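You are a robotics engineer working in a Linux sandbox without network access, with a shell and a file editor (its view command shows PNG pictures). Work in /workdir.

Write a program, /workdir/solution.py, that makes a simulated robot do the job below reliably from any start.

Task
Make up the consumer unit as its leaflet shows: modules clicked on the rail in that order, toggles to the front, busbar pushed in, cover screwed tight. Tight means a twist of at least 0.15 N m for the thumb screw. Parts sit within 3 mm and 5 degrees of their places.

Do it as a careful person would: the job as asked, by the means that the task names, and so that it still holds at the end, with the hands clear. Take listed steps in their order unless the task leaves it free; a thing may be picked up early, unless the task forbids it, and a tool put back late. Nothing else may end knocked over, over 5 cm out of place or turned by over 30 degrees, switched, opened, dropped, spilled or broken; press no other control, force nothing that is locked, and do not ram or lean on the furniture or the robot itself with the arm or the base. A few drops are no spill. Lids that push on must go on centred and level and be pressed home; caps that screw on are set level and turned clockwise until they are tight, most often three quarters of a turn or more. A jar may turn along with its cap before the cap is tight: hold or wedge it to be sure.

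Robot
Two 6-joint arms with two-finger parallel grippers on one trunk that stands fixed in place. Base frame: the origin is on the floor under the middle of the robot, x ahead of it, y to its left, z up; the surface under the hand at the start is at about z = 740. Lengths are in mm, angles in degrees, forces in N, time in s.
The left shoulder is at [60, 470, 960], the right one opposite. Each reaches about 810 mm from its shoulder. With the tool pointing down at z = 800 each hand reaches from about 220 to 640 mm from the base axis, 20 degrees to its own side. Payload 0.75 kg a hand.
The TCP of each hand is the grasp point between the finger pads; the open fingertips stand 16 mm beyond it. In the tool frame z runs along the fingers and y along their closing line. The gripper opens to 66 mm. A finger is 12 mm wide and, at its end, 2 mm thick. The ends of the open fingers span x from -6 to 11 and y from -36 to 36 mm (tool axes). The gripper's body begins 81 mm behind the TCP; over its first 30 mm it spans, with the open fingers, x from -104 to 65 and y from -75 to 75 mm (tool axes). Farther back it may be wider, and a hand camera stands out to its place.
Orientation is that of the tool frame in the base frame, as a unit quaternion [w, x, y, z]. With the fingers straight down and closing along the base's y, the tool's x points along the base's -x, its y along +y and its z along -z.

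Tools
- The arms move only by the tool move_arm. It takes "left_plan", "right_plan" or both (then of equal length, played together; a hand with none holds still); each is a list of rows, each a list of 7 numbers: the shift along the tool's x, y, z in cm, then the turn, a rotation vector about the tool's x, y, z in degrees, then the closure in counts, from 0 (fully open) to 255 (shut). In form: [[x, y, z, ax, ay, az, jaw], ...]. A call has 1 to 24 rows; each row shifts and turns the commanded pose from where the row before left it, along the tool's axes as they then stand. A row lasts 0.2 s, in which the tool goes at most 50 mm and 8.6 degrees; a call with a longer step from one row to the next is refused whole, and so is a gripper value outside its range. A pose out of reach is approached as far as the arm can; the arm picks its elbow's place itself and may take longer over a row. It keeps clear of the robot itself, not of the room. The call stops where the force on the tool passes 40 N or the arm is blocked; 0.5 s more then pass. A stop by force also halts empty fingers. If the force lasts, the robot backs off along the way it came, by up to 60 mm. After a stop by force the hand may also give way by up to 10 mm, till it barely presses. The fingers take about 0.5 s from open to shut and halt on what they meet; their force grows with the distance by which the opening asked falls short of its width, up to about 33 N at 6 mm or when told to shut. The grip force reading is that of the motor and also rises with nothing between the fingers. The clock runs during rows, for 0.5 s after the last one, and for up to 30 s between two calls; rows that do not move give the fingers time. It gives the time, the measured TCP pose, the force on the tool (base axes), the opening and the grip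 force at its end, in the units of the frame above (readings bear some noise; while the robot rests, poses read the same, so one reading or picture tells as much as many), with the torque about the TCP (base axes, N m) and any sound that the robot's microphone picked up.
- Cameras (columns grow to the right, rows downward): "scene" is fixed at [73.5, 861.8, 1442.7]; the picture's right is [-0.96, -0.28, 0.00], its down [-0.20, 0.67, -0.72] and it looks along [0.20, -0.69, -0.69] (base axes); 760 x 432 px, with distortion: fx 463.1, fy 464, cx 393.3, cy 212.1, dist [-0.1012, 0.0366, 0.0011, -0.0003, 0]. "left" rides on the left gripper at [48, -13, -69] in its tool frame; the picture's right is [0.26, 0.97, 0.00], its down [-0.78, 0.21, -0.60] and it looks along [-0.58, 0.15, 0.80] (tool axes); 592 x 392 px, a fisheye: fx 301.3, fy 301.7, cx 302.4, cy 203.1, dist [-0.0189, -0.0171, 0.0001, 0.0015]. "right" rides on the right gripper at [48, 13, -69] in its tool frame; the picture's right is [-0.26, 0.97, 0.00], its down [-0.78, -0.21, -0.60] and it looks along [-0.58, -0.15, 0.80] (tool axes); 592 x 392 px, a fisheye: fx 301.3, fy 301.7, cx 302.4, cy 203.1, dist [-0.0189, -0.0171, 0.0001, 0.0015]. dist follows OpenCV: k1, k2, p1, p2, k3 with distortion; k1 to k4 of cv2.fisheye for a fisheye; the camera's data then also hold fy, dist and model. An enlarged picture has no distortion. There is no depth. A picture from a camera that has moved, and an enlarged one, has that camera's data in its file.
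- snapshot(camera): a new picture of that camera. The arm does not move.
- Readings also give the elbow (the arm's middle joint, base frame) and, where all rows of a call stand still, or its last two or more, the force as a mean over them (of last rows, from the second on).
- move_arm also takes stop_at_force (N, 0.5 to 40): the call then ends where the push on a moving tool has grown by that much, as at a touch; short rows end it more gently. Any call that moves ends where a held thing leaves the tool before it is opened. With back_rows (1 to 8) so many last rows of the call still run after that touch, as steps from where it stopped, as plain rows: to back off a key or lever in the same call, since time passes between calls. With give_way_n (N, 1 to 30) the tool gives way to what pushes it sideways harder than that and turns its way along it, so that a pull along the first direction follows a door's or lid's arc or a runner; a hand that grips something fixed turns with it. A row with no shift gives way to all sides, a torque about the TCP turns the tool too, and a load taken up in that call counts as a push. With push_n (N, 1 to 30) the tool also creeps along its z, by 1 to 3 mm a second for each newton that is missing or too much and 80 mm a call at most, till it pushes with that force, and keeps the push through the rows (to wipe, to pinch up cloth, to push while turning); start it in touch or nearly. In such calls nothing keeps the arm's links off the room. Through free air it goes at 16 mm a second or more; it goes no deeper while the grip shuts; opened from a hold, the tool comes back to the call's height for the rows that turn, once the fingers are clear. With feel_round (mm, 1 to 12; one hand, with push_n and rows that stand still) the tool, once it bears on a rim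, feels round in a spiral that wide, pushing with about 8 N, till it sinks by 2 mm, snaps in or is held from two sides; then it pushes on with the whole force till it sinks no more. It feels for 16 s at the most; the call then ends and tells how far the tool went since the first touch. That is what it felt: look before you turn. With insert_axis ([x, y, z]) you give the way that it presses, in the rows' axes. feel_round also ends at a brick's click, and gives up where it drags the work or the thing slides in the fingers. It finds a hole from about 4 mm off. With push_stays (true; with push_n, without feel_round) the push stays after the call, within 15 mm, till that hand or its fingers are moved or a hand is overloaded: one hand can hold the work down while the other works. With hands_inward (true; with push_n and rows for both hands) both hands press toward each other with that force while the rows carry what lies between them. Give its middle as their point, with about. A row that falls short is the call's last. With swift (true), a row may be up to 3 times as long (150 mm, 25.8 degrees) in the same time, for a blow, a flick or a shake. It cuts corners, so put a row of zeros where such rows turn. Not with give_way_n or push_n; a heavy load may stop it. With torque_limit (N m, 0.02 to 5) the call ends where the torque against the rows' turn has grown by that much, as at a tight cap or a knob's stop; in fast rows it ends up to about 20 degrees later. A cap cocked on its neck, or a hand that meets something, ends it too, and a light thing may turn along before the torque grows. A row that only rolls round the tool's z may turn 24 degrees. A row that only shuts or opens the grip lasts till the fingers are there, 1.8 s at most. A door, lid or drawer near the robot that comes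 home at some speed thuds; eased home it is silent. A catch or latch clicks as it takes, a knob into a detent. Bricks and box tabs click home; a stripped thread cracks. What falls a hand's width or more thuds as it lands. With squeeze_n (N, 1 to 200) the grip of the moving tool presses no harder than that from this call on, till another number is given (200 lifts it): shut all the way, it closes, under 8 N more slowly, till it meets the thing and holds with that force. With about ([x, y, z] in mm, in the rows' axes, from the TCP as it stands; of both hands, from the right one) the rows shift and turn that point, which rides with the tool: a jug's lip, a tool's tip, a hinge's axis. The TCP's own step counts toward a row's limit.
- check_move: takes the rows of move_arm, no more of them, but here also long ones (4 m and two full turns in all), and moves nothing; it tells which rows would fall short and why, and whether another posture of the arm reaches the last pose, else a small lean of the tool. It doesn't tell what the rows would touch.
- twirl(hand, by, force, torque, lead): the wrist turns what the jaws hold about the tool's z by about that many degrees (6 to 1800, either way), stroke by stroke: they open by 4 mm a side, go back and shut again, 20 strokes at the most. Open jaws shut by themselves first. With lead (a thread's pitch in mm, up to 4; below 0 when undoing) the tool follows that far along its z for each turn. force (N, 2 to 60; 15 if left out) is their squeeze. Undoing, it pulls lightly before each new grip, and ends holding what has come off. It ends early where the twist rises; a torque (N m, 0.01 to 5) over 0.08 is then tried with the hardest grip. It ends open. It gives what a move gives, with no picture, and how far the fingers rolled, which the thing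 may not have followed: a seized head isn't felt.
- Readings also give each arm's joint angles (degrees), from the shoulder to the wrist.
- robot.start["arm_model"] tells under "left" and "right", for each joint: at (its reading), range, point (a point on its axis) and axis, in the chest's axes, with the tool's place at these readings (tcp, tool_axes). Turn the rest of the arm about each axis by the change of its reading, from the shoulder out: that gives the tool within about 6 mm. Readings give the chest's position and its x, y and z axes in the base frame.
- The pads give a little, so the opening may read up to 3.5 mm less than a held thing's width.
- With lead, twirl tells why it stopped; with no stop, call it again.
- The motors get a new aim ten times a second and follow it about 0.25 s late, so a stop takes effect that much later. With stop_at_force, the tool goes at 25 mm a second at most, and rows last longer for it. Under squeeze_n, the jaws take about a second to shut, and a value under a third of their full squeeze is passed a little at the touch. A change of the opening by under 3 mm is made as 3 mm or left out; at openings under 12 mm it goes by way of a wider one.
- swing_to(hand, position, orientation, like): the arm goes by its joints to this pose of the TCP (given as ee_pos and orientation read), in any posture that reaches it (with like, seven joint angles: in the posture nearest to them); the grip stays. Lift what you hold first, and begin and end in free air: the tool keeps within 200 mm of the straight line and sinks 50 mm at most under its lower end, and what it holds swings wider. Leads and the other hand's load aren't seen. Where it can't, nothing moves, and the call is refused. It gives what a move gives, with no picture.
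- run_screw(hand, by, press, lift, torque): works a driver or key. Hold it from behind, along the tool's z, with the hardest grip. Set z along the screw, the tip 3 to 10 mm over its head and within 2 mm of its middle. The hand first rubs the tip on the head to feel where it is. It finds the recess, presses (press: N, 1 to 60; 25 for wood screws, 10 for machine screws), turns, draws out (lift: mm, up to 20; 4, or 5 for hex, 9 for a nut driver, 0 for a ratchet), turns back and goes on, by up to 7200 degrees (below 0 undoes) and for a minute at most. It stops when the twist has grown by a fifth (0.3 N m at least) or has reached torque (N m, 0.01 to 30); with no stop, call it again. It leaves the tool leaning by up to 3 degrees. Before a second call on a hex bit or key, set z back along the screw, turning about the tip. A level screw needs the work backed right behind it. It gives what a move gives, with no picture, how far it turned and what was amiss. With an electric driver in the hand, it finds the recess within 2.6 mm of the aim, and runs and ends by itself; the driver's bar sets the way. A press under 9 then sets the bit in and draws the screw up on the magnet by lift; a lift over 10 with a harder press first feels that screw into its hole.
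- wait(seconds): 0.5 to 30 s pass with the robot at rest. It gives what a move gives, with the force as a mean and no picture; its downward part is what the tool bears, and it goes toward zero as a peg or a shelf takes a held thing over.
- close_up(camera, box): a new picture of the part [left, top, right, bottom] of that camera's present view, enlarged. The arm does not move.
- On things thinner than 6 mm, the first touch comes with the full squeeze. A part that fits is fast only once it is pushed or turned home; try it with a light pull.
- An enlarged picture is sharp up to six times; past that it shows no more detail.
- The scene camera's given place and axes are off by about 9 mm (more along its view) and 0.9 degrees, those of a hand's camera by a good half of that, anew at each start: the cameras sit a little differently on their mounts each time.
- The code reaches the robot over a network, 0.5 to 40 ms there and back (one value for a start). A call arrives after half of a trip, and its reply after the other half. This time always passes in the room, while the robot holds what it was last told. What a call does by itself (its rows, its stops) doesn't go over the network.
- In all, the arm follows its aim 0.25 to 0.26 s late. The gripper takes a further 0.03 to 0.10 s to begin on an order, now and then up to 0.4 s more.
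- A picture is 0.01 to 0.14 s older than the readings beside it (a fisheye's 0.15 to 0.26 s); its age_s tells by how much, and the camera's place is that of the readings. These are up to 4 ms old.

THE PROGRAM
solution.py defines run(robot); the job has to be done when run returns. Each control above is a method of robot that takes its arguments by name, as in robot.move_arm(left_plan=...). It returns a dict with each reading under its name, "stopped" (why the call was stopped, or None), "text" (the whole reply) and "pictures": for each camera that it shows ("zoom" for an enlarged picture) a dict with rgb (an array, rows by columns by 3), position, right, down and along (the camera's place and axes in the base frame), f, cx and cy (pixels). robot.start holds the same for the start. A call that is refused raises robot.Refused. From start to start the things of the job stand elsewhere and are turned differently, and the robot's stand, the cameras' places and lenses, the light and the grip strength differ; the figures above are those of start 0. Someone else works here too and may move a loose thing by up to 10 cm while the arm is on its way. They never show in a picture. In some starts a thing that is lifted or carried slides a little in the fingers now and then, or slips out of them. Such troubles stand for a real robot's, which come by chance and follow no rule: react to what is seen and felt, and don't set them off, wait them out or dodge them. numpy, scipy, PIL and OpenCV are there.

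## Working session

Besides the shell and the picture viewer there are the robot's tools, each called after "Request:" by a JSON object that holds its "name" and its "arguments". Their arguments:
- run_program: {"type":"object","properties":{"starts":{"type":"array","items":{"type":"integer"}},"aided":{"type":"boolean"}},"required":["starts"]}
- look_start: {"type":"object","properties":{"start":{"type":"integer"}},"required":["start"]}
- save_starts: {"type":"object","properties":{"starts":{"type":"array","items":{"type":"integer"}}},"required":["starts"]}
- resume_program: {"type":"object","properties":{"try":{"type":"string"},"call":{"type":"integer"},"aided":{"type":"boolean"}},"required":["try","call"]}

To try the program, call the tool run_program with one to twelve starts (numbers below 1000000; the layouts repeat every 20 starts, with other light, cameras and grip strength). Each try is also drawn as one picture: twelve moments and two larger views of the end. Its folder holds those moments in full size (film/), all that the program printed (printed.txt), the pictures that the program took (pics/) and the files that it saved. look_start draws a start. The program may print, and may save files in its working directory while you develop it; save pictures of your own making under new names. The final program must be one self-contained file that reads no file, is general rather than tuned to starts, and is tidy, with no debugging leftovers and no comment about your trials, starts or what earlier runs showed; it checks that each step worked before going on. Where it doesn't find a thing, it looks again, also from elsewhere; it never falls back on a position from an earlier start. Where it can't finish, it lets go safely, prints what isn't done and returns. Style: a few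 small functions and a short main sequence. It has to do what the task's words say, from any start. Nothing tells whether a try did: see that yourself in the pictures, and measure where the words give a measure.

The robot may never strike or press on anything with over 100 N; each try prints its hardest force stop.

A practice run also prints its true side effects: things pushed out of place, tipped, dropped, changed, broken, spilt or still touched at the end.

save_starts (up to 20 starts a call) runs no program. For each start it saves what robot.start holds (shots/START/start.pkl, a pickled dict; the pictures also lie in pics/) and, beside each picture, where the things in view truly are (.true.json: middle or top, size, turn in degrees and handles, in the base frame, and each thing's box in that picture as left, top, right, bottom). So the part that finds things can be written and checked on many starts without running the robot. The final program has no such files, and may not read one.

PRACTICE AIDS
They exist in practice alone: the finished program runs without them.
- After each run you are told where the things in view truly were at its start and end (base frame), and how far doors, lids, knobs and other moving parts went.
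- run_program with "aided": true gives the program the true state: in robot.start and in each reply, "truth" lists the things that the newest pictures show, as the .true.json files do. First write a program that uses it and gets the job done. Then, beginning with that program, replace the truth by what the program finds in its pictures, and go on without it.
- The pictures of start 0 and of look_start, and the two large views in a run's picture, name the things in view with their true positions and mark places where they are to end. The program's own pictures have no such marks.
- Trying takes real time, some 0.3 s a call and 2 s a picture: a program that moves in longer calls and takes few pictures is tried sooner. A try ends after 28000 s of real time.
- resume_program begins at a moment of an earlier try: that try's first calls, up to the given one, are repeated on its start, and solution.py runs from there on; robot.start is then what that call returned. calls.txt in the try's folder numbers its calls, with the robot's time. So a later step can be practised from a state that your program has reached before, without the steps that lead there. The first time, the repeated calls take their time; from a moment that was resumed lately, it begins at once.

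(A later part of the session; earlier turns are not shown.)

```bash
cd /workdir/src; cat geo.py vis.py parts.py
```

```text
from collections import namedtuple
from functools import lru_cache
from itertools import islice, product

import cv2
import numpy as np
from numpy.linalg import norm
from scipy.optimize import least_squares
from scipy.spatial.transform import Rotation


# ---------------------------------------------------------------- rigid motions

def turn(x=0.0, y=0.0, z=0.0):
    """The 4x4 pose of a rotation vector in degrees."""
    T = np.eye(4)
    T[:3, :3] = cv2.Rodrigues(np.radians([x, y, z]).astype(float))[0]
    return T


def shift(x=0.0, y=0.0, z=0.0):
    T = np.eye(4)
    T[:3, 3] = x, y, z
    return T


def inv(T):
    out = np.eye(4)
    out[:3, :3] = T[:3, :3].T
    out[:3, 3] = -T[:3, :3].T @ T[:3, 3]
    return out


def apply(T, points):
    """The points as moved by a pose, or by each of a stack of poses."""
    moved = np.asarray(points, float) @ np.swapaxes(T[..., :3, :3], -1, -2)
    return moved + (T[:3, 3] if T.ndim == 2 else T[..., None, :3, 3])


def rotvec(T):
    return np.degrees(Rotation.from_matrix(T[:3, :3]).as_rotvec())


def gap(A, B):
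    """Shift (mm) and turn (degrees) that lead from pose A to pose B, in the outer axes."""
    return np.r_[B[:3, 3] - A[:3, 3], rotvec(B @ inv(A))]


def nudge(T, step):
    """The pose that lies at the given gap from T."""
    out = turn(*step[3:]) @ T
    out[:3, 3] = T[:3, 3] + step[:3]
    return out


def yaw_of(T):
    return np.degrees(np.arctan2(T[1, 0], T[0, 0]))


def box_corners(low, high):
    return np.array(list(product(*zip(low, high))), float)


def unit_vector(v):
    return v / np.linalg.norm(v, axis=-1, keepdims=True)


def swing(a, b):
    """The shortest turn that takes one unit vector to another."""
    axis = np.cross(a, b)
    return turn(*np.degrees(axis / (norm(axis) + 1e-12) * np.arctan2(norm(axis), np.dot(a, b))))


def down(place, yaw, tilt=0.0, roll=0.0):
    """The tool pointing down, its camera looking toward yaw; tilt swings the fingers that way."""
    return shift(*place) @ turn(z=yaw) @ turn(y=180 - tilt) @ turn(x=roll)
from geo import *


# ---------------------------------------------------------------- pictures and edge fits

class View:
    """An enlarged picture, its camera's pose, and the (shape, pose) pairs that may hide things."""

    def __init__(self, pic, pose, blockers=()):
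        self.rgb = np.asarray(pic['rgb'])
        self.img = cv2.GaussianBlur(np.log(self.rgb.astype(np.float32) + 25), (0, 0), 0.8)
        self.f, self.centre = pic['f'], np.array([pic['cx'], pic['cy']])
        self.pose, self.blockers = pose, list(blockers)

    def project(self, P):
        P = (P - self.pose[:3, 3]) @ self.pose[:3, :3]
        return P[..., :2] / np.maximum(P[..., 2:], 1e-3) * self.f + self.centre

    def inside(self, uv):
        return ((uv > 3) & (uv < np.array(self.rgb.shape[1::-1]) - 4)).all(-1)

    def sample(self, uv):
        return cv2.remap(self.img, uv.astype(np.float32), None, cv2.INTER_LINEAR, borderMode=cv2.BORDER_REPLICATE)

    def shows(self, P, others=()):
        """Which of the points are in the picture and not hidden."""
        ok = self.inside(self.project(P))
        for shape, T in [*self.blockers, *others]:
            back = inv(T)
            ok[ok] = ~shape.hides(apply(back, P[ok]), apply(back, self.pose[:3, 3]), 0.6)
        return ok


class Shape:
    """Edge samples and solid boxes of a thing. Loops run anticlockwise as seen; their tone tells
    whether the inside is darker (-1), brighter (+1), either (0), or by which colour it differs.
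    Samples on a round face carry its normal and count only where they lie on the outline."""

    def __init__(self):
        self.P, self.D, self.N, self.tone = np.zeros((4, 0, 3))
        self.boxes = np.zeros((0, 2, 3))

    def add(self, P, D, tone, normal=0.0):
        self.P = np.r_[self.P, P]
        self.D = np.r_[self.D, np.broadcast_to(D, P.shape)]
        self.N = np.r_[self.N, np.broadcast_to(normal, P.shape)]
        self.tone = np.r_[self.tone, np.broadcast_to(tone if np.ndim(tone) else np.array([0.5, 0.5, 1]) * tone, P.shape)]

    def path(self, points, tone=0, step=2.5, normal=0.0):
        points = np.array(points, float)
            n = max(1, int(norm(b - a) / step))
            self.add(a + np.outer((np.arange(n) + 1) / (n + 1), b - a), unit_vector(b - a), tone, normal)

    def rect(self, x0, x1, y0, y1, z, tone=0, step=2.5):
        self.path([(x0, y0, z), (x1, y0, z), (x1, y1, z), (x0, y1, z), (x0, y0, z)], tone, step)

    def ring(self, x, y, z, r, tone=0, n=12):
        a = np.arange(n) * 2 * np.pi / n
        self.add(np.c_[x + r * np.cos(a), y + r * np.sin(a), z + 0 * a], np.c_[-np.sin(a), np.cos(a), 0 * a], tone)

    def solid(self, x0, x1, y0, y1, z0, z1):
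        self.boxes = np.r_[self.boxes, [np.sort([[x0, y0, z0], [x1, y1, z1]], axis=0)]]

    def block(self, x0, x1, y0, y1, z0, z1, tone=0, step=2.5):
        """A solid box with its top and upright edges."""
        self.solid(x0, x1, y0, y1, z0, z1)
        self.rect(*sorted([x0, x1]), *sorted([y0, y1]), z1, tone, step)
        for x in x0, x1:
            for y in y0, y1:
                self.path([(x, y, z0), (x, y, z1)], 0, step)

    def cylinder(self, r, z0, z1, step=1.5):
        for a in np.radians(np.arange(0, 360, 15)):
            x, y = r * np.cos(a), r * np.sin(a)
            self.path([(x, y, z0), (x, y, z1)], 0, step, np.array([x, y, 0]) / r)
            if x > 0.01 and y > 0.01:
                self.solid(-0.95 * x, 0.95 * x, -0.95 * y, 0.95 * y, z0, z1)

    def join(self, other, offset):
        """Takes in another shape that has been fixed to this one at an offset."""
        self.add(other.P + offset, other.D, other.tone, other.N)
        self.boxes = np.r_[self.boxes, other.boxes + offset]
        buried = ((self.P[:, None] > self.boxes[:, 0] + 0.2) & (self.P[:, None] < self.boxes[:, 1] - 0.2)).all(2).any(1)
        self.P, self.D, self.N, self.tone = (a[~buried] for a in (self.P, self.D, self.N, self.tone))

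    def hides(self, P, eye, grow):
        """Which points lie behind one of the boxes, as seen from the eye."""
        ray = (eye - P)[:, None] + 1e-9
        a, b = (self.boxes[:, 0] - grow - P[:, None]) / ray, (self.boxes[:, 1] + grow - P[:, None]) / ray
        near, far = np.minimum(a, b).max(2), np.maximum(a, b).min(2)
        return ((near < far) & (far > 0) & (near < 1)).any(1)

    def seen_from(self, eye):
        """Which samples face the eye."""
        on_outline = np.abs((self.N * unit_vector(eye - self.P)).sum(1)) < 0.14
        return on_outline & ~self.hides(self.P, eye, -0.15)


def edge_marks(view, shape, T, others, reach):
    """For each visible sample: its place on the shape, the edge's normal in the picture, and the
    places along that normal and the strengths of the three best edges within reach pixels."""
    ok = shape.seen_from(apply(inv(T), view.pose[:3, 3]))
    ok[ok] = view.shows(apply(T, shape.P[ok]), others)
    uv = view.project(apply(T, shape.P))
    along = view.project(apply(T, shape.P + 0.5 * shape.D)) - uv
    length = norm(along, axis=1)
    ok &= length > 0.25 * np.median(length)
    if not ok.any():
        return np.zeros((0, 3)), np.zeros((0, 2)), np.zeros((0, 3)), np.zeros((0, 3))
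    uv, along, tone = uv[ok], along[ok] / length[ok, None], shape.tone[ok, None]
    normal = np.c_[along[:, 1], -along[:, 0]]
    steps = np.arange(-reach - 2, reach + 3)
    line = uv[:, None] + steps[:, None] * normal[:, None]
    profile = sum(view.sample(line + s * along[:, None]) for s in (-2, 0, 2)) / 3
    slope = profile[:, 2:] - profile[:, :-2]
    size = norm(slope, axis=2)
    left, mid, right = size[:, :-2], size[:, 1:-1], size[:, 2:]
    strength = ((mid >= left) & (mid > right)) * mid ** 2 / (mid ** 2 + 0.06 ** 2) * (0.7 + np.minimum(mid, 0.3))
    strength = strength * np.where((slope[:, 1:-1] * tone).sum(2) < 0, 1 - np.abs(tone).max(2), 1)
    place = steps[2:-2] + 0.5 * (left - right) / np.minimum(left - 2 * mid + right, -1e-6)
    best = np.argsort(-strength / (1 + (steps[2:-2] / (2 * reach)) ** 2), axis=1)[:, :3]
    place = np.take_along_axis(place, best, 1) + (uv * normal).sum(1, keepdims=True)
    return shape.P[ok], normal, place, np.take_along_axis(strength, best, 1)


def edge_rows(view, T, marks, sigma):
    """Soft matches of samples to their edges: miss in pixels, weight, and pixels per gap of T."""
    P, normal, place, strength = marks
    P = apply(T, P)
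    now = (view.project(P) * normal).sum(1)
    miss = place - now[:, None]
    w = strength * np.exp(-0.5 * np.minimum((miss / sigma) ** 2, 60))
    total = w.sum(1)
    slope = np.stack([(view.project(P + 0.05 * e) * normal).sum(1) - now for e in np.eye(3)], 1) / 0.05
    return np.c_[(w * miss).sum(1) / (total + 1e-12), total / (total + 0.25),
                 slope, np.radians(np.cross(P - T[:3, 3], slope))]


def leeway(T, spread, frame=None):
    """The gaps of T that go with a spread in mm and degrees along and about a frame's axes, as columns."""
    frame = shift(*T[:3, 3]) if frame is None else frame
    A = np.kron(np.eye(2), frame[:3, :3])
    A[:3, 3:] = np.radians(np.cross(frame[:3, :3].T, T[:3, 3] - frame[:3, 3])).T
    return A * spread


def fit(sights, T, loose, reaches=(10, 5, 3), others=(), anchor=None):
    """Refines a pose T on the edges in (view, shape) pairs. It is drawn toward the anchor, the
    less the more leeway it has. Gives the pose and the share of edges found."""
    anchor = T if anchor is None else anchor
    stiff = np.linalg.inv(loose @ loose.T)

    def rows(sigma):
        return np.vstack([edge_rows(view, T, m, sigma) for (view, _), m in zip(sights, marks)])

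    for reach in reaches:
        marks = [edge_marks(view, shape, T, others, reach) for view, shape in sights]
        if sum(len(m[0]) for m in marks) < 15:
            return T, 0.0
        for sigma in np.geomspace(0.6 * reach, max(0.7, 0.2 * reach), 4):
            r = rows(sigma)
            weighed = r[:, 2:].T * r[:, 1] / (1.5 * sigma) ** 2 * min(1, 400 / reach / len(r))
            T = nudge(T, np.linalg.solve(weighed @ r[:, 2:] + stiff, weighed @ r[:, 0] + stiff @ gap(T, anchor)))
    return T, rows(0.9)[:, 1].mean() / 0.8 - 0.004 * gap(T, anchor) @ stiff @ gap(T, anchor)


def best_fit(sights, T, spread, frame=None, tries=12, others=()):
    """The best of several fits that start round T; a clearly good one ends the search."""
    loose, best = leeway(T, spread, frame), (T, 0.0)
    for i, step in enumerate(np.random.default_rng(0).normal(size=(tries, 6)) @ loose.T):
        best = max(best, fit(sights, nudge(T, 0.8 * step * (i > 0)), loose, (20, 10, 5, 3), others, T), key=lambda r: r[1])
        if best[1] > 0.88:
            break
    return best
from vis import *


# ---------------------------------------------------------------- the kit's parts
# Each has its origin under its middle, x along the rail to the right, y to the back, z up.

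RAIL_Y, RAIL_TOP, WALL_TOP, RIB_TOP, POST_TOP = 15.0, 20.0, 21.8, 30.0, 60.0
POST_X, POST_Y = 85.0, -72.0
FOOT, SHOULDER, NOSE_TOP, NOSE = 5.5, 43.6, 63.3, 22.4
PITCH, SEAT_Z, TABLE, BOARD_HEIGHT = 18.0, 14.0, 740.0, 9.0
COVER_TOP, HANDLE_X, HANDLE_Y, HANDLE_TOP = 41.3, 117.2, 3.0, 57.4


def unit_shape():
    s = Shape()
    s.rect(-125, 125, -95, 95, WALL_TOP, 0.7, 5)
    s.rect(-121.3, 121.3, -91.3, 91.3, WALL_TOP, -0.7, 5)
    s.solid(-125, 125, -95, 95, 0, 4)
    s.solid(-105, 105, RAIL_Y - 17.3, RAIL_Y + 17.3, RAIL_TOP - 2, RAIL_TOP)
    for a in -1, 1:
        s.solid(a * 125, a * 121.3, -95, 95, 0, WALL_TOP)
        s.solid(-125, 125, a * 95, a * 91.3, 0, WALL_TOP)
        s.solid(a * POST_X - 5, a * POST_X + 5, POST_Y - 5, POST_Y + 5, 0, POST_TOP)
        s.ring(a * POST_X, POST_Y, POST_TOP, 6.9, 0.7)
        s.ring(a * POST_X, POST_Y, POST_TOP, 2.6, -1)
        s.block(a * 100.1, a * 103.9, RAIL_Y - 22.3, RAIL_Y + 22.3, RAIL_TOP, 32.9)
        s.path([(-100, RAIL_Y + a * 17.3, RAIL_TOP), (100, RAIL_Y + a * 17.3, RAIL_TOP)], 0, 4)
        s.solid(a * 15, a * 95, 71, 81, 0, 20)
    for x in range(-90, 91, 20):
        s.rect(x - 6, x + 6, RAIL_Y - 2.5, RAIL_Y + 2.5, RAIL_TOP, -1, 2)
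    for x in -35, 50:
        s.block(x - 3.5, x + 3.5, -75.8, -27.4, 4, RIB_TOP, 0.5, 4)
    return s


@lru_cache
def module_shape(poles, plain=False):
    s, w = Shape(), poles * PITCH / 2 - 0.3
    s.block(-w, w, -41, 41, FOOT, SHOULDER)
    s.block(-w, w, -NOSE, NOSE, SHOULDER, NOSE_TOP)
    for a in -1, 1:
        s.solid(-w, w, a * 18.2, a * 41, 0, FOOT)
        s.path([(-w, a * 41, 0), (w, a * 41, 0)])
        for x in -w, w:
            s.path([(x, a * 41, FOOT), (x, a * 41, 0), (x, a * 18.2, 0), (x, a * 18.2, FOOT), (x, 0, FOOT)])
    for x in PITCH * (np.arange(poles) - (poles - 1) / 2):
        s.path([(x - 4.7, -41, 19.6), (x + 4.7, -41, 19.6), (x + 4.7, -41, 26.7),
                (x - 4.7, -41, 26.7), (x - 4.7, -41, 19.6)], -1, 1.5)
        for y in [] if plain else [-32.2, 32.2]:
            s.ring(x, y, SHOULDER + 0.1, 4.1, -1)
    if not plain:
        s.rect(1 - w, w - 1, -20.4, 8.4, NOSE_TOP, -1, 2)
        s.block(2.4 - w, w - 2.4, -15.2, -7.6, NOSE_TOP, 72, 0, 2)
    return s


def busbar_shape():
    s = Shape()
    s.block(-64.6, 64.6, -6.6, 6.6, 0, 14, 0, 2)
    s.rect(-64.6, 64.6, -6.6, 6.6, 0, 0, 4)
    for x in PITCH * np.arange(-3, 4):
        s.path([(x + 2, 7, 7.3), (x + 2, 16.7, 7.3), (x - 2, 16.7, 7.3), (x - 2, 7, 7.3)], (1, -1, 0), 1.2)
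    return s


def cover_shape():
    s = Shape()
    s.rect(-125, 125, -95, 95, COVER_TOP, 0.5, 5)
    s.rect(-125, 125, -95, 95, 0, 0, 8)
    s.rect(-100.7, 100.7, -9.2, 39.1, COVER_TOP, 0, 5)
    s.rect(-54.7, 54.7, -66.7, -53.3, COVER_TOP, -1, 3)
    s.solid(-125, 125, -95, -9.2, 0, COVER_TOP)
    s.solid(-125, 125, 39.1, 95, 0, COVER_TOP)
    for a in -1, 1:
        s.solid(a * 100.7, a * 125, -95, 95, 0, COVER_TOP)
        s.ring(a * POST_X, POST_Y, COVER_TOP, 3.75, -1)
        s.block(a * (HANDLE_X - 5), a * (HANDLE_X + 5), HANDLE_Y - 21, HANDLE_Y + 21, COVER_TOP, HANDLE_TOP, -0.5)
    return s


@lru_cache
def screw_shape():
    s = Shape()
    for r, z0, z1 in (2, 0, 12), (6.5, 12, 16), (11.45, 16, 27):
        s.cylinder(r, z0, z1)
    for r, z in (6.5, 12), (11.35, 16), (11.35, 26.9), (10.4, 28):
        s.ring(0, 0, z, r, 0, int(3 * r))
    return s


def finger_shape(width):
    """Both fingers in the tool's frame."""
    s = Shape()
    for a in -1, 1:
        def at(x, y, z):
            return x, a * (width / 2 + y), z
        s.path([at(16.2, 4.7, -30), at(7.35, 0, 16.4)], 0, 2.3)
        s.path([at(7.35, 0, 16.4), at(-2.35, -0.15, 16.1)], 0, 0.9)
        s.path([at(-2.35, -0.15, 16.1), at(-18.85, 4.33, -30)], 0, 2.3)
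        s.path([at(7.35, 1.5, 16.4), at(16.5, 21.9, -30)], 0, 2.3)
        s.path([at(1.1, 1.7, -1.5), at(6.6, 4.7, -30)], 0, 2.8)
    return s


def finger_blocker(width):
    s = Shape()
    for a in -1, 1:
        for up in range(6, 79, 6):
            s.solid(-3 - 0.36 * up, 8 + 0.2 * up, a * width / 2, a * (width / 2 + 2 + 0.45 * up), 16.5 - up, 22.5 - up)
    return s


def hand_points(width):
    """Points on the hull of the fingers, camera, gripper body and wrist, in the tool's frame."""
    up = np.array([0, 5, 12, 25, 40, 60])
    fingers = [np.c_[x, a * (width / 2 + y), 16.4 - up]
               for a in (-1, 1) for x in (-2.5 - 0.36 * up, 7.5 + 0.2 * up) for y in (0 * up, 2 + 0.45 * up)]
    body = list(product(np.linspace(-104, 65, 7), np.linspace(-75, 75, 6), [-81]))
    return np.vstack([*fingers, body, box_corners((30, -30, -55), (65, 30, -80)),
                      box_corners((-104, -75, -111), (65, 75, -130)), box_corners((-50, -50, -180), (50, 50, -240))])


def board_shape():
    """The kit's board, with its top at z = 0, its two racks and its block for the screws."""
    s = Shape()
    s.rect(-420, 420, -150, 150, 0, 0, 8)
    s.solid(-420, 420, -150, 150, -BOARD_HEIGHT, 0)
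    s.solid(163, 412, 40, 110, 0, 14)
    s.solid(163, 367, -95, -25, 0, 14)
    s.block(60, 143, 100, 130, 0, 14)
    return s


Grasp = namedtuple('Grasp', 'pose span opening cost final')


def grasps(tip, along, lean, span, opening, cost=0.0, final=False):
    """The two grasps, one for each side of the camera, that have the fingertips at tip and the
    fingers' flats along a bearing, with the hand leaning that way."""
    return [Grasp(shift(*tip) @ turn(z=along) @ turn(y=lean) @ down((0, 0, 0), yaw) @ shift(-2.5, 0, -16.4),
                  span, opening, cost, final) for yaw in (180, 0)]


class Thing:
    """A part with the ways to grip it, its last known pose, and the poses in which it is found: its
    rests on the board and, besides these, its stands. Its twins are the motions that change nothing."""

    def __init__(self, name, shape, grasps=(), rests=(np.eye(4),), stands=(), twins=(np.eye(4),)):
        self.name, self.shape, self.grasps, self.pose = name, shape, grasps, None
        self.rests, self.stands, self.twins = rests, stands, np.array(twins)
        self.corners = box_corners(shape.P.min(0), shape.P.max(0))
        self.middle = self.corners.mean(0)


def module(name):
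    poles = 2 if name in ('red', 'black') else 1
    w, ways = poles * PITCH / 2 - 0.3, []
    ways += grasps((3.5, 0, 49), 0, 0, 2 * NOSE, 62, 0, True)[:1] + grasps((0, 0, 48), 0, 0, 2 * NOSE, 62)[1:]
    for lean, z, cost in (22, 49, 1), (42, 50.5, 1.5), (55, 51, 2), (68, 52, 2), (90, 57.5, 5), (112, 59.5, 8):
        for side in -1, 1:
            x = side * (max(w - 12, -2) if lean > 80 else -2)
            ways += grasps((x, 0, z), 0, side * lean, 2 * NOSE, 62, cost)
    for lean in 0, -22, 22, -45, 45:
        ways += grasps((0, 0, 40), 90, lean, 2 * w, 2 * w + 15, 3 + abs(lean) / 20)
    rests = [np.eye(4), shift(z=w) @ turn(y=90), shift(z=w) @ turn(y=-90)]
    return Thing(name, module_shape(poles, name == 'blank'), ways, rests)


def busbar():
    ways = [g for lean in (0, -20, 20, -38, 38) for x in (-9, 9)
            for g in grasps((x, 0, 6), 0, lean, 13.5, 42, abs(lean) / 5, abs(lean) < 30)]
    return Thing('busbar', busbar_shape(), ways)


def cover():
    ways = [grasps((side * HANDLE_X, HANDLE_Y, COVER_TOP + 2.5), side * 90, 0, 10, 30, 0, True) for side in (-1, 1)]
    return Thing('cover', cover_shape(), sum(ways, []))


def screw():
    ways = [g for lean, x, z in [(0, 0, 18), (15, -1, 18), (30, -1.5, 18.5), (45, -2, 19.5), (60, -3, 20.5), (90, -4, 22),
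                                 (120, -3, 23.5), (135, -2, 24.5), (150, -1.5, 25), (180, 0, 25)]
            for g in grasps((x, 0, z), 0, lean, 22.6, 36, min(lean, 90) / 15, lean < 65)]
    ways += [g._replace(pose=turn(z=90) @ shift(z=22) @ turn(x=90) @ g.pose) for g in grasps((0, 0, 7), 0, 0, 13.5, 26, 9)]
    rests = [shift(z=11.5) @ turn(y=-90), shift(z=28) @ turn(y=180)]
    return Thing('screw', screw_shape(), ways, rests, [shift(z=2)], [turn(z=a) for a in range(0, 360, 15)])
```

```bash
cd /workdir/src; cat arm.py calib.py detect.py
```

```text
from parts import *


# ---------------------------------------------------------------- the arms

class Trouble(Exception):
    """A step that did not work."""


class Chain:
    """The six turning joints of an arm, from the robot's arm model."""
    JOINTS = [0, 1, 3, 4, 5, 6]
    LOW, HIGH = np.array([[-120, -60, 22, -120, 8, -171], [120, 66, 170, 120, 122, 171]])
    CRANK = 11.24           # degrees by which the upper arm is cranked at the elbow

    def __init__(self, start, hand):
        model = start['arm_model'][hand]
        chest = shift(*start['chest position'])
        chest[:3, :3] = np.transpose(start['chest axes'])
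        self.home = np.array(model['at'])[self.JOINTS]
        self.points = apply(chest, np.array(model['point'])[self.JOINTS])
        self.axes = unit_vector(np.array(model['axis'])[self.JOINTS] @ chest[:3, :3].T)
        tool = shift(*model['tcp'])
        tool[:3, :3] = Rotation.from_matrix(np.transpose(model['tool_axes'])).as_matrix()
        self.tool = chest @ tool

    def forward(self, q):
        """The tool's pose, and its gap per degree of each joint."""
        T, points, axes = np.eye(4), [], []
        for point, axis, angle in zip(self.points, self.axes, q - self.home):
            points.append(apply(T, point))
            axes.append(T[:3, :3] @ axis)
            step = turn(*(axis * angle))
            step[:3, 3] = point - step[:3, :3] @ point
            T = T @ step
        T = T @ self.tool
        return T, np.c_[np.radians(np.cross(axes, T[:3, 3] - np.array(points))), axes].T

    def solve(self, T, q):
        """Joint angles near q that put the tool at T, or None."""
        q, scale = np.array(q, float), np.array([1, 1, 1, 3, 3, 3])
        for _ in range(25):
            at, J = self.forward(q)
            miss, J = gap(at, T) * scale, J * scale[:, None]
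            if norm(miss) < 0.01:
                return q
            step = np.linalg.solve(J.T @ J + 1e-3 * np.eye(6), J.T @ miss)
            q += step * min(1, 35 / np.abs(step).max())
        return None

    def postures(self, T):
        """The elbow-up joint angles for a stack of tool poses; NaN where there are none in range."""
        shoulder, elbow, wrist = self.points[[1, 2, 4]]
        upper, fore = norm(elbow - shoulder), norm(wrist - elbow)
        w = T[..., :3, 3] - norm(self.tool[:3, 3] - wrist) * T[..., :3, 2] - shoulder
        bearing = np.arctan2(w[..., 1], w[..., 0])
        bend = np.arccos(np.clip(((w ** 2).sum(-1) - upper ** 2 - fore ** 2) / (2 * upper * fore), -1, 1))
        lean = np.arccos(w[..., 2] / norm(w, axis=-1)) - np.arctan2(fore * np.sin(bend), upper + fore * np.cos(bend))
        M = Rotation.from_euler('yz', np.c_[np.ravel(lean + bend), np.ravel(bearing)]).inv().as_matrix()
        M = M.reshape(*bend.shape, 3, 3) @ T[..., :3, :3]
        hand = self.axes[0, 2]
        q = np.degrees(np.stack([hand * bearing, lean, bend, hand * np.arctan2(M[..., 1, 2], M[..., 0, 2]),
                                 np.arccos(M[..., 2, 2].clip(-1, 1)), hand * np.arctan2(M[..., 2, 1], -M[..., 2, 0])], -1))
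        q += [0, -self.CRANK, self.CRANK, 0, 0, 0]
        return np.where(((q > self.LOW) & (q < self.HIGH)).all(-1, keepdims=True), q, np.nan)


class Arm:
    """One arm with its hand and camera. Poses are true ones, as far as calibration tells."""
    PLAY = np.array([0.05, 0.08, 0.1, 0.05, 0.06, 0.05])      # degrees by which a link trails its motor
    STIFFNESS = np.array([2.5, 3.2, 8.8, 1.0, 2.4, 0.2])      # N m per degree

    def __init__(self, robot, hand):
        self.robot, self.hand = robot, hand
        self.chain = Chain(robot.start, hand)
        self.q, self.lead, self.side = self.chain.home.copy(), np.zeros(6), np.zeros(6)
        self.offset, self.flange = np.zeros(6), np.eye(4)
        self.read_mount = inv(self.chain.tool) @ camera_pose(robot.start['pictures'][hand])
        self.mount = self.read_mount
        self.jaw, self.reply, self.sounds = 0, robot.start, ''
        self.load, self.grasp = None, None       # the thing held, and its pose in the tool's frame
        self.opening = 66                        # wide enough to let go of it

    def reading(self, name):
        return self.reply[f'{self.hand}_{name}']

    @property
    def width(self):
        return self.reading('grip_width')

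    @property
    def pose(self):
        return self.pose_at(self.q - self.PLAY * self.side)

    def pose_at(self, q):
        return self.chain.forward(q + self.offset)[0] @ self.flange

    def postures(self, T):
        return self.chain.postures(T @ inv(self.flange)) - self.offset

    def joints_for(self, T, near=None):
        q = self.postures(T) if near is None else near
        q = None if np.isnan(q[0]) else self.chain.solve(T @ inv(self.flange), q + self.offset)
        return None if q is None else q - self.offset

    def call(self, tool, **arguments):
        """Runs one of the robot's tools and notes where the joints have got to."""
        self.reply = getattr(self.robot, tool)(**arguments)
        self.sounds += self.reply.get('heard') or ''
        T, (w, *v) = shift(*self.reading('ee_pos')), self.reading('orientation')
        T[:3, :3] = Rotation.from_quat([*v, w]).as_matrix()
        before, self.q = self.q, self.chain.solve(T, np.array(self.reading('joint angles'))[Chain.JOINTS])
        self.side = np.clip(self.side + (self.q - before) / self.PLAY, -1, 1)
        self.lead = self.lead - (self.q - before)

    def command(self, joints, **options):
        """Commands a run of joint angles as rows of move_arm."""
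        rows, at = [], self.chain.forward(self.q + self.lead)[0]
        for q in joints:
            goal = self.chain.forward(q)[0]
            step = gap(at, goal)
            for left in range(int(max(norm(step[:3]) / 48, norm(step[3:]) / 8.3)) + 1, 0, -1):
                then = nudge(at, gap(at, goal) / left)
                rows.append([*map(float, (inv(at) @ then)[:3, 3] / 10), *map(float, rotvec(inv(at) @ then)), self.jaw])
                at = then
        self.lead = joints[-1] - self.q
        for first in range(0, len(rows), 24):
            self.call('move_arm', **{self.hand + '_plan': rows[first:first + 24]}, **options)
            if self.reply['stopped']:
                self.lead = np.zeros(6)
                raise Trouble(f'the {self.hand} arm was stopped: {self.reply["stopped"]}')

    def band(self, q):
        """The least and the most by which a command can lead a joint that friction still holds."""
        reach = norm(self.chain.forward(q)[0][:2, 3] - self.chain.points[0, :2])
        friction = np.array([0.06, 0.25 + 0.0017 * reach, 0.22, 0.06, 0.06, 0.06])
        sag = np.array([0, 0.6 - 0.003 * reach, 0, 0, 0, 0])
        return sag - friction, sag + friction

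    def strain(self, q, force):
        """The degrees by which each command has to lead for the tool to press with the force."""
        return np.asarray(force) @ self.chain.forward(q)[1][:3] / np.radians(1000) / self.STIFFNESS

    def press(self, force=(0, 0, 0), **options):
        """Bears on what the tool touches from where it stands; with no force, lets up."""
        (low, high), strain = self.band(self.q), self.strain(self.q, force)
        self.command([self.q + strain + low + (high - low) * np.clip(0.5 + 5 * strain, 0, 1)] * 2, **options)

    def follow(self, joints, rest=1, push=(0, 0, 0), **options):
        """Takes the links through a run of joint angles, leading each joint by its friction. With
        push, the tool bears with that force on what it touches."""
        joints = list(joints) + [joints[-1]] * rest
        at, aim, commands = self.q - self.PLAY * self.side, self.q + self.lead, []
        for q in joints:
            low, high = self.band(q) + q + np.outer([-1, 1], self.PLAY)
            aim = np.select([q - at > 0.04, q - at < -0.04], [high, low], np.clip(aim, low, high))
            at = np.where(np.abs(q - at) > 0.04, q, at)
            commands.append(aim + self.strain(q, push))
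        before = self.q  # dev
        self.command(commands, **options)
        if not np.any(push): print(self.hand, self.load.name if self.load else '-', *np.r_[before, joints[max(0, len(joints) - 5)], joints[-1], commands[-1], self.q, self.side].round(3), file=open('kin.log', 'a'))  # dev
        if not np.any(push):
            self.lead = np.clip(self.lead, *self.band(self.q))

    def raised(self, T, floor):
        """T, lifted if need be so that the hand and its load are above the floor."""
        points = hand_points(66) if self.load is None else np.r_[hand_points(66), apply(self.grasp, self.load.corners)]
        return shift(z=max(0, floor - apply(T, points)[:, 2].min())) @ T

    def route(self, poses, step, floor):
        """Joint angles along straight lines through the poses, eased at both ends of each. All
        but the first and the last line keep above the floor."""
        q, at, joints = self.q, self.pose, []
        for i, T in enumerate(poses):
            if i < len(poses) - 1 and norm(gap(at, T)) < 0.5:
                continue
            goal = self.joints_for(T)
            if goal is None:
                raise Trouble(f'a place is out of the {self.hand} arm\'s reach')
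            start, turns = q, np.abs(goal - q).max() * (norm(gap(at, T)[3:]) > 8)
            n = int(max(norm(T[:3, 3] - at[:3, 3]) / step, turns / 6.5)) + 1
            n += min(n - 1, 2)
            pace = np.cumsum(np.minimum(np.minimum(np.arange(1, n + 1), np.arange(n, 0, -1)), 3.0))
            for share in pace / pace[-1]:
                then = nudge(at, gap(at, T) * share)
                if turns:
                    then[:3, :3] = self.pose_at(start + (goal - start) * share)[:3, :3]
                q = self.joints_for(self.raised(then, floor) if 0 < i < len(poses) - 1 else then, q)
                if q is None:
                    raise Trouble(f'the way is out of the {self.hand} arm\'s reach')
                joints.append(q)
            at = T
        return joints

    def go(self, *poses, step=35, floor=0, **options):
        self.follow(self.route(poses, step, floor), **options)

    def travel(self, T, floor):
        """Goes up, across above the floor, and down to T."""
        self.go(self.raised(self.pose, floor), self.raised(T, floor), T, floor=floor)

    def settle(self, T, within=0.6, tries=4):
        """Corrects the pose till the tool is that near to T."""
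        for _ in range(tries):
            if norm(gap(self.pose, T) * [1, 1, 0.5, 1, 1, 0.7]) < within:
                break
            self.go(T)

    def grip(self, width, at_once=True):
        """Sets the opening, now or with the next move; 0 shuts the fingers on what is between them."""
        self.jaw = int(np.interp(width, [0, 21.9, 42.9, 65.9], [255, 170, 90, 0]))
        if at_once:
            self.command([self.q + self.lead])

    def roll(self, degrees, **options):
        """Turns the last joint alone, clockwise as seen along the fingers. Gives the twist at the end."""
        n = int(abs(degrees) / 24) + 1
        rows = [[0, 0, 0, 0, 0, float(degrees) / n, self.jaw]] * n + [[0, 0, 0, 0, 0, 0, self.jaw]] * 2
        self.lead[5] += degrees * (self.chain.axes[5] @ self.chain.tool[:3, 2])
        self.call('move_arm', **{self.hand + '_plan': rows}, **options)
        if self.reply['stopped']:
            self.lead = np.zeros(6)
        return -self.pose[:3, 2] @ self.reading('ft_torque')

    def picture(self, box):
        pic = self.robot.close_up(camera=self.hand, box=box)['pictures']['zoom']
        self.q = self.chain.solve(camera_pose(pic) @ inv(self.read_mount), self.q)
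        return View(pic, self.pose @ self.mount, [(finger_blocker(self.width), self.pose)])

    def look(self, points, margin=15):
        """A picture of the part of the camera's view that holds the points."""
        P = apply(inv(self.pose @ self.mount), points)
        r = np.hypot(P[:, :1], P[:, 1:2]) + 1e-6
        uv = np.clip(P[:, :2] / r * np.arctan2(r, P[:, 2:]) * 300 + [302, 203], [70, 0], [530, 392])
        low, high = uv.min(0) - margin, uv.max(0) + margin
        half = np.maximum(high - low, 0.8 * (high - low).max().clip(220)) / 2
        middle = np.clip((low + high) / 2, half, [592, 392] - half)
        return self.picture([int(v) for v in np.clip([*(middle - half), *(middle + half)], 0, [592, 392] * 2)])


def camera_pose(pic):
    T = shift(*pic['position'])
    T[:3, :3] = Rotation.from_matrix(np.c_[pic['right'], pic['down'], pic['along']]).as_matrix()
    return T
from arm import *


# ---------------------------------------------------------------- calibration

def measure_fingers(arm):
    """Finds where the camera truly sits on the hand, from the fingers' edges."""
    sights = []
    for width in 25, 66:
        arm.grip(width)
        view = arm.picture([150, 90, 450, 390])
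        view.pose, view.blockers = arm.read_mount, []
        sights.append((view, finger_shape(arm.width)))
    spread = 7, 5, 8, 0.4, 0.4, 0.4
    T, score = fit(sights, best_fit(sights[:1], np.eye(4), spread, tries=200)[0], np.diag(spread), anchor=np.eye(4))
    arm.mount = inv(T) @ arm.read_mount
    return score


def outlooks(arm, target, height, rng):
    """Random tool poses, with their joint angles, that see the target from about that height, clear of the fingers."""
    ray = arm.mount[:3, :3] @ unit_vector(np.array([0, -0.33, 1]))
    for far in np.linspace(0, 1, 1500):
        eye = target + rng.uniform(-1, 1, 3) * [110 + 100 * far, 90 + 600 * far, 35 + 50 * far] + [0, 0, height + 50 * far]
        T = down((0, 0, 0), rng.uniform(-110, 110))
        T = swing(T[:3, :3] @ ray, unit_vector(target - eye)) @ T
        T[:3, 3] = eye - apply(T, arm.mount[:3, 3])
        near = norm(T[:3, 3] - 200 * T[:3, 2] - arm.chain.points[1]) < 575
        q = arm.postures(T) if near and T[2, 2] < 0.6 * far - 0.8 and 240 < T[0, 3] < 480 else np.zeros(6)
        if q[2] > 35 and q[4] > 25 and abs(q[3]) < 70 and abs(q[5]) < 110:
            yield T, q


def varied_outlooks(arm, target, rng):
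    """Five outlooks with postures as unlike as can be, in an order of short ways."""
    found = list(islice(outlooks(arm, target, 290, rng), 30))
    chosen = found[:1]
    while len(chosen) < min(5, len(found)):
        chosen.append(max(found, key=lambda a: min(norm((a[1] - b[1]) * [1, 1, 1, 1, 1, 0.6]) for b in chosen)))
    return [T for T, q in sorted(chosen, key=lambda a: a[1][5] * np.sign(-arm.q[5]))]


def overview(arm, target, rng):
    """Goes to a handy outlook and takes a wide picture of the target; gives a list that is empty where there is none."""
    found = list(islice(outlooks(arm, target, 360, rng), 12))
    if found:
        arm.go(min(found, key=lambda a: norm(a[1] - arm.q) + 0.5 * norm((a[0] @ arm.mount)[:2, 3] - target[:2]))[0])
    return [arm.picture([130, 0, 470, 260]) for _ in found[:1]]


def solve_offsets(arm, seen, T, known):
    """Sets the joint offsets so that the sightings (joints, pose in the tool) agree on one level
    pose near T, which may shift unless it is known. Gives that pose and the worst miss."""
    spread = np.r_[1.5, 1, 1, 2.5, 2.5, 4, [0.7] * 3, [0.25] * 3, np.array([50, 50, 8, 10]) * (0.01 if known else 1)]

    def misses(x):
        arm.offset, arm.flange = x[:6], nudge(np.eye(4), x[6:12])
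        level = nudge(T, np.r_[x[12:15], 0, 0, x[15]])
        return level, np.array([gap(level, arm.pose_at(q) @ S) for q, S in seen]) / [0.7, 0.7, 0.7, 0.2, 0.2, 0.2]

    x = least_squares(lambda x: np.r_[misses(x)[1].ravel(), x / spread], np.zeros(16)).x
    level, miss = misses(x)
    return level, np.abs(miss).max()
from calib import *


# ---------------------------------------------------------------- finding things

class EdgeMaps:
    """The edges of several views, laid on level planes over a patch of the bench and sorted by bearing."""
    BINS, RIM = 12, 90

    def __init__(self, views, low, high, cell):
        self.low, self.cell, self.planes = np.array(low, float), cell, {}
        self.size = np.int32((high - self.low) / cell) + 1
        self.views = [(view, *self.outline(view)) for view in views]

    @staticmethod
    def outline(view):
        """The view's mask of what the hand leaves free, and rays to its edges and a step along them."""
        def rays(uv):
            return np.c_[(uv - view.centre) / view.f, np.ones(len(uv))] @ view.pose[:3, :3].T

        h, w = view.img.shape[:2]
        grid = np.stack(np.meshgrid(np.arange(4, w, 8), np.arange(4, h, 8)), -1)
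        free = view.shows(view.pose[:3, 3] + 200 * rays(grid.reshape(-1, 2))).reshape(grid.shape[:2])
        free = cv2.resize(cv2.erode(np.float32(free), np.ones((3, 3))), (w, h))
        slope = np.stack([cv2.Sobel(view.img, cv2.CV_32F, 1 - k, k) / 4 for k in (0, 1)], -1)
        slope = np.take_along_axis(slope, norm(slope, axis=3).argmax(2)[..., None, None], 2)[:, :, 0]
        v, u = np.nonzero(cv2.Canny(np.int16(1000 * slope[..., 0]), np.int16(1000 * slope[..., 1]), 35, 50, L2gradient=True) * (free > 0.5))
        size, along = norm(slope[v, u], axis=1), unit_vector(slope[v, u])[:, ::-1] * [1, -1]
        order = np.argsort(size)
        return free, rays(np.c_[u, v])[order], rays(np.c_[u, v] + along)[order], (size ** 2 / (size ** 2 + 0.08 ** 2))[order]

    def plane(self, z):
        """By bearing and cell, from 0 to 4: how well the views agree on an edge at this height."""
        if z not in self.planes:
            w, h = self.size + 2 * self.RIM
            origin = self.low - self.RIM * self.cell
            total, cover = np.zeros((self.BINS, h, w), np.float32), np.zeros((h, w), np.float32)
            for view, free, at, ahead, strength in self.views:
                eye = view.pose[:3, 3]
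                a, b = ((eye + r * ((z - eye[2]) / r[:, 2:].clip(None, -0.2)) - [*origin, 0]) / self.cell for r in (at, ahead))
                ok = ((a[:, :2] > 0) & (a[:, :2] < [w - 1, h - 1])).all(1) & (at[:, 2] < -0.2)
                bearing = np.arctan2(*(b - a)[ok, 1::-1].T) / np.pi * self.BINS
                marks = np.zeros_like(total)
                for k in np.floor(bearing), np.ceil(bearing):
                    marks[np.int32(k) % self.BINS, np.int32(a[ok, 1] + 0.5), np.int32(a[ok, 0] + 0.5)] = strength[ok]
                total += [cv2.dilate(m, np.ones((3, 3))) for m in marks]
                K = np.array([[view.f, 0, view.centre[0]], [0, view.f, view.centre[1]], [0, 0, 1]])
                H = K @ view.pose[:3, :3].T @ np.c_[np.eye(3, 2) * self.cell, [*origin, z] - eye]
                cover += cv2.warpPerspective(free, H, (int(w), int(h)), flags=cv2.WARP_INVERSE_MAP)
            total /= cover.clip(1)
            self.planes[z] = np.uint8((total - 0.6 * cv2.blur(total.mean(0), (5, 5))).clip(0, 0.8) * 5 + 0.5)
        return self.planes[z]

    def sweep(self, thing, level):
        """The poses of the thing on a level, best first by the edges that they meet."""
        (w, h), shape = self.size, thing.shape
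        best, which, poses = np.zeros((h, w), np.float32), np.zeros((h, w), int), []
        for rest in *thing.rests, *thing.stands:
            rest = shift(*-apply(rest, thing.middle)[:2], level) @ rest
            P, D = apply(rest, shape.P), shape.D @ rest[:3, :3].T
            seen = np.flatnonzero(shape.seen_from(apply(inv(rest), [0, 0, level + 350])) & (np.abs(D[:, 2]) < 0.5))
            seen = seen[np.linspace(0, len(seen) - 1, 60).astype(int)]
            planes = [self.plane(z) for z in 2 * self.cell * np.round(P[seen, 2] / (2 * self.cell))]
            for yaw in np.linspace(0, 360, 2 * int(1.6 * norm(P[seen, :2], axis=1).max() / self.cell + 6), endpoint=False):
                cells = np.int32(apply(turn(z=yaw), P[seen])[:, :2] / self.cell + self.RIM + 0.5)
                bins = np.int32(np.round((np.degrees(np.arctan2(D[seen, 1], D[seen, 0])) + yaw) / 180 * self.BINS)) % self.BINS
                total = np.zeros((h, w), np.uint8)
                for plane, k, (i, j) in zip(planes, bins, cells):
                    total += plane[k, j:j + h, i:i + w]
                better = total > best
                best[better], which[better] = total[better], len(poses)
                poses.append(turn(z=yaw) @ rest)
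        rank = best + cv2.GaussianBlur(best, (0, 0), 1) / 240
        j, i = np.nonzero(rank == cv2.dilate(rank, np.ones((7, 7))))
        order = np.argsort(-rank[j, i])[:400]
        return [shift(*(self.low + self.cell * np.array([i, j]))) @ poses[which[j, i]] for j, i in zip(j[order], i[order])]


def both_ways(thing, T):
    """A pose, and the same turned half round about the upright through the thing's middle."""
    about = shift(*apply(T, thing.middle))
    return T, about @ turn(z=180) @ inv(about) @ T


def spot(view, thing, near):
    """The best fit of a large thing within 250 mm of a point, in a view whose pose is only roughly known."""
    poses = EdgeMaps([view], near[:2] - 250, near[:2] + 250, 3.0).sweep(thing, near[2])[:3]
    return max((best_fit([(view, thing.shape)], T, (5, 5, 10, 3, 3, 2), tries=8) for pose in poses for T in both_ways(thing, pose)),
               key=lambda r: r[1])


def confirm(views, thing, T, others):
    """Fits the thing near T in the views that show it. Gives its pose and its score."""
    hull = apply(T, thing.corners)
    views = sorted(views, key=lambda view: norm(view.pose[:2, 3] - T[:2, 3]) / 1000 - view.shows(hull).mean())[:3]
    sights = [(view, thing.shape) for view in views if view.shows(hull).mean() > 0.45]
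    if not sights:
        return T, 0.0, None
    frame = shift(*apply(T, thing.middle))
    T, _ = fit(sights, T, leeway(T, (3, 3, 2, 5, 5, 5), frame), (8, 5, 3), others)
    fits = [fit([sight], T, leeway(T, (2, 2, 1, 0.5, 0.5, 1), frame), (4, 3), others) for sight in sights]
    fits = sorted(zip(fits, sights), key=lambda r: -r[0][1])
    scores = [score for (_, score), _ in fits]
    names = [name for (G, _), (view, _) in fits for name in [name_of(view, thing, G, others)] if name]
    return T, (scores[0] + sum(scores)) / (len(scores) + 1), names[0] if names else None


HUES = {'red': (2, -1, -1), 'yellow': (3, 2, -5), 'green': (-1, 2, -1), 'blue': (-1, 0, 1)}


def name_of(view, thing, T, others):
    """What a thing of this shape at T is, if the view tells: modules go by their toggles' colours."""
    if thing.name not in (*HUES, 'black', 'blank'):
        return thing.name
    half, _, top = thing.corners[-1]
    xs = (half - 5) * unit_vector(apply(inv(T), view.pose[:3, 3]))[0] + np.array([-1.5, 0, 1.5])
    toggle = apply(T, list(product(xs, [-12.4, -11.4, -10.4, *[11.4, 12.4, 13.4] * (thing.name == 'blank')], [top - 4])))
    body = apply(T, list(product(xs, np.linspace(10, 21, 6), [NOSE_TOP - 2])))
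    if not view.shows(np.r_[toggle, body], others).all():
        return None
    toggle, body = (view.sample(view.project(P)[None])[0] for P in (toggle, body))
    tint = toggle.mean(0) - np.percentile(body, 85, axis=0)
    name_of.tint = tint  # dev
    hues = unit_vector(np.array(list(HUES.values()))) @ tint
    if hues.max() > 0.13 - 0.1 * min(tint.mean(), 0):
        return list(HUES)[hues.argmax()]
    return 'black' if tint.mean() < -0.4 else 'blank'


def overlaps(thing, T, others):
    """Whether the thing at T would stand in the room of one of the others."""
    core = apply(T, thing.middle + np.r_[0.6 * (thing.corners - thing.middle), [[0, 0, 0]]])
    return any(((P > other.corners[0] - 1) & (P < other.corners[-1] + 1)).all(1).any()
               for other in others for P in [apply(inv(other.pose), core)])


def rested(thing, T, board):
    """The pose with the thing set on the board or the table, and set level if it nearly is."""
    def ground(P):
        return board.pose[2, 3] - BOARD_HEIGHT * (np.abs(apply(inv(board.pose), P)) > board.corners[-1] + 3)[..., :2].any(-1)

    middle = shift(*apply(T, thing.middle))
    for rest in *thing.rests, *thing.stands:
        up = (T @ inv(rest))[:3, 2]
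        if up[2] > np.cos(np.radians(20 if thing.name == 'screw' else 5)):
            T = middle @ swing(up, [0, 0, 1]) @ inv(middle) @ T
            return shift(z=ground(middle[:3, 3]) - (T @ inv(rest))[2, 3]) @ T
    P = apply(T, thing.shape.P)
    return shift(z=(ground(P) - P[:, 2]).max()) @ T
```

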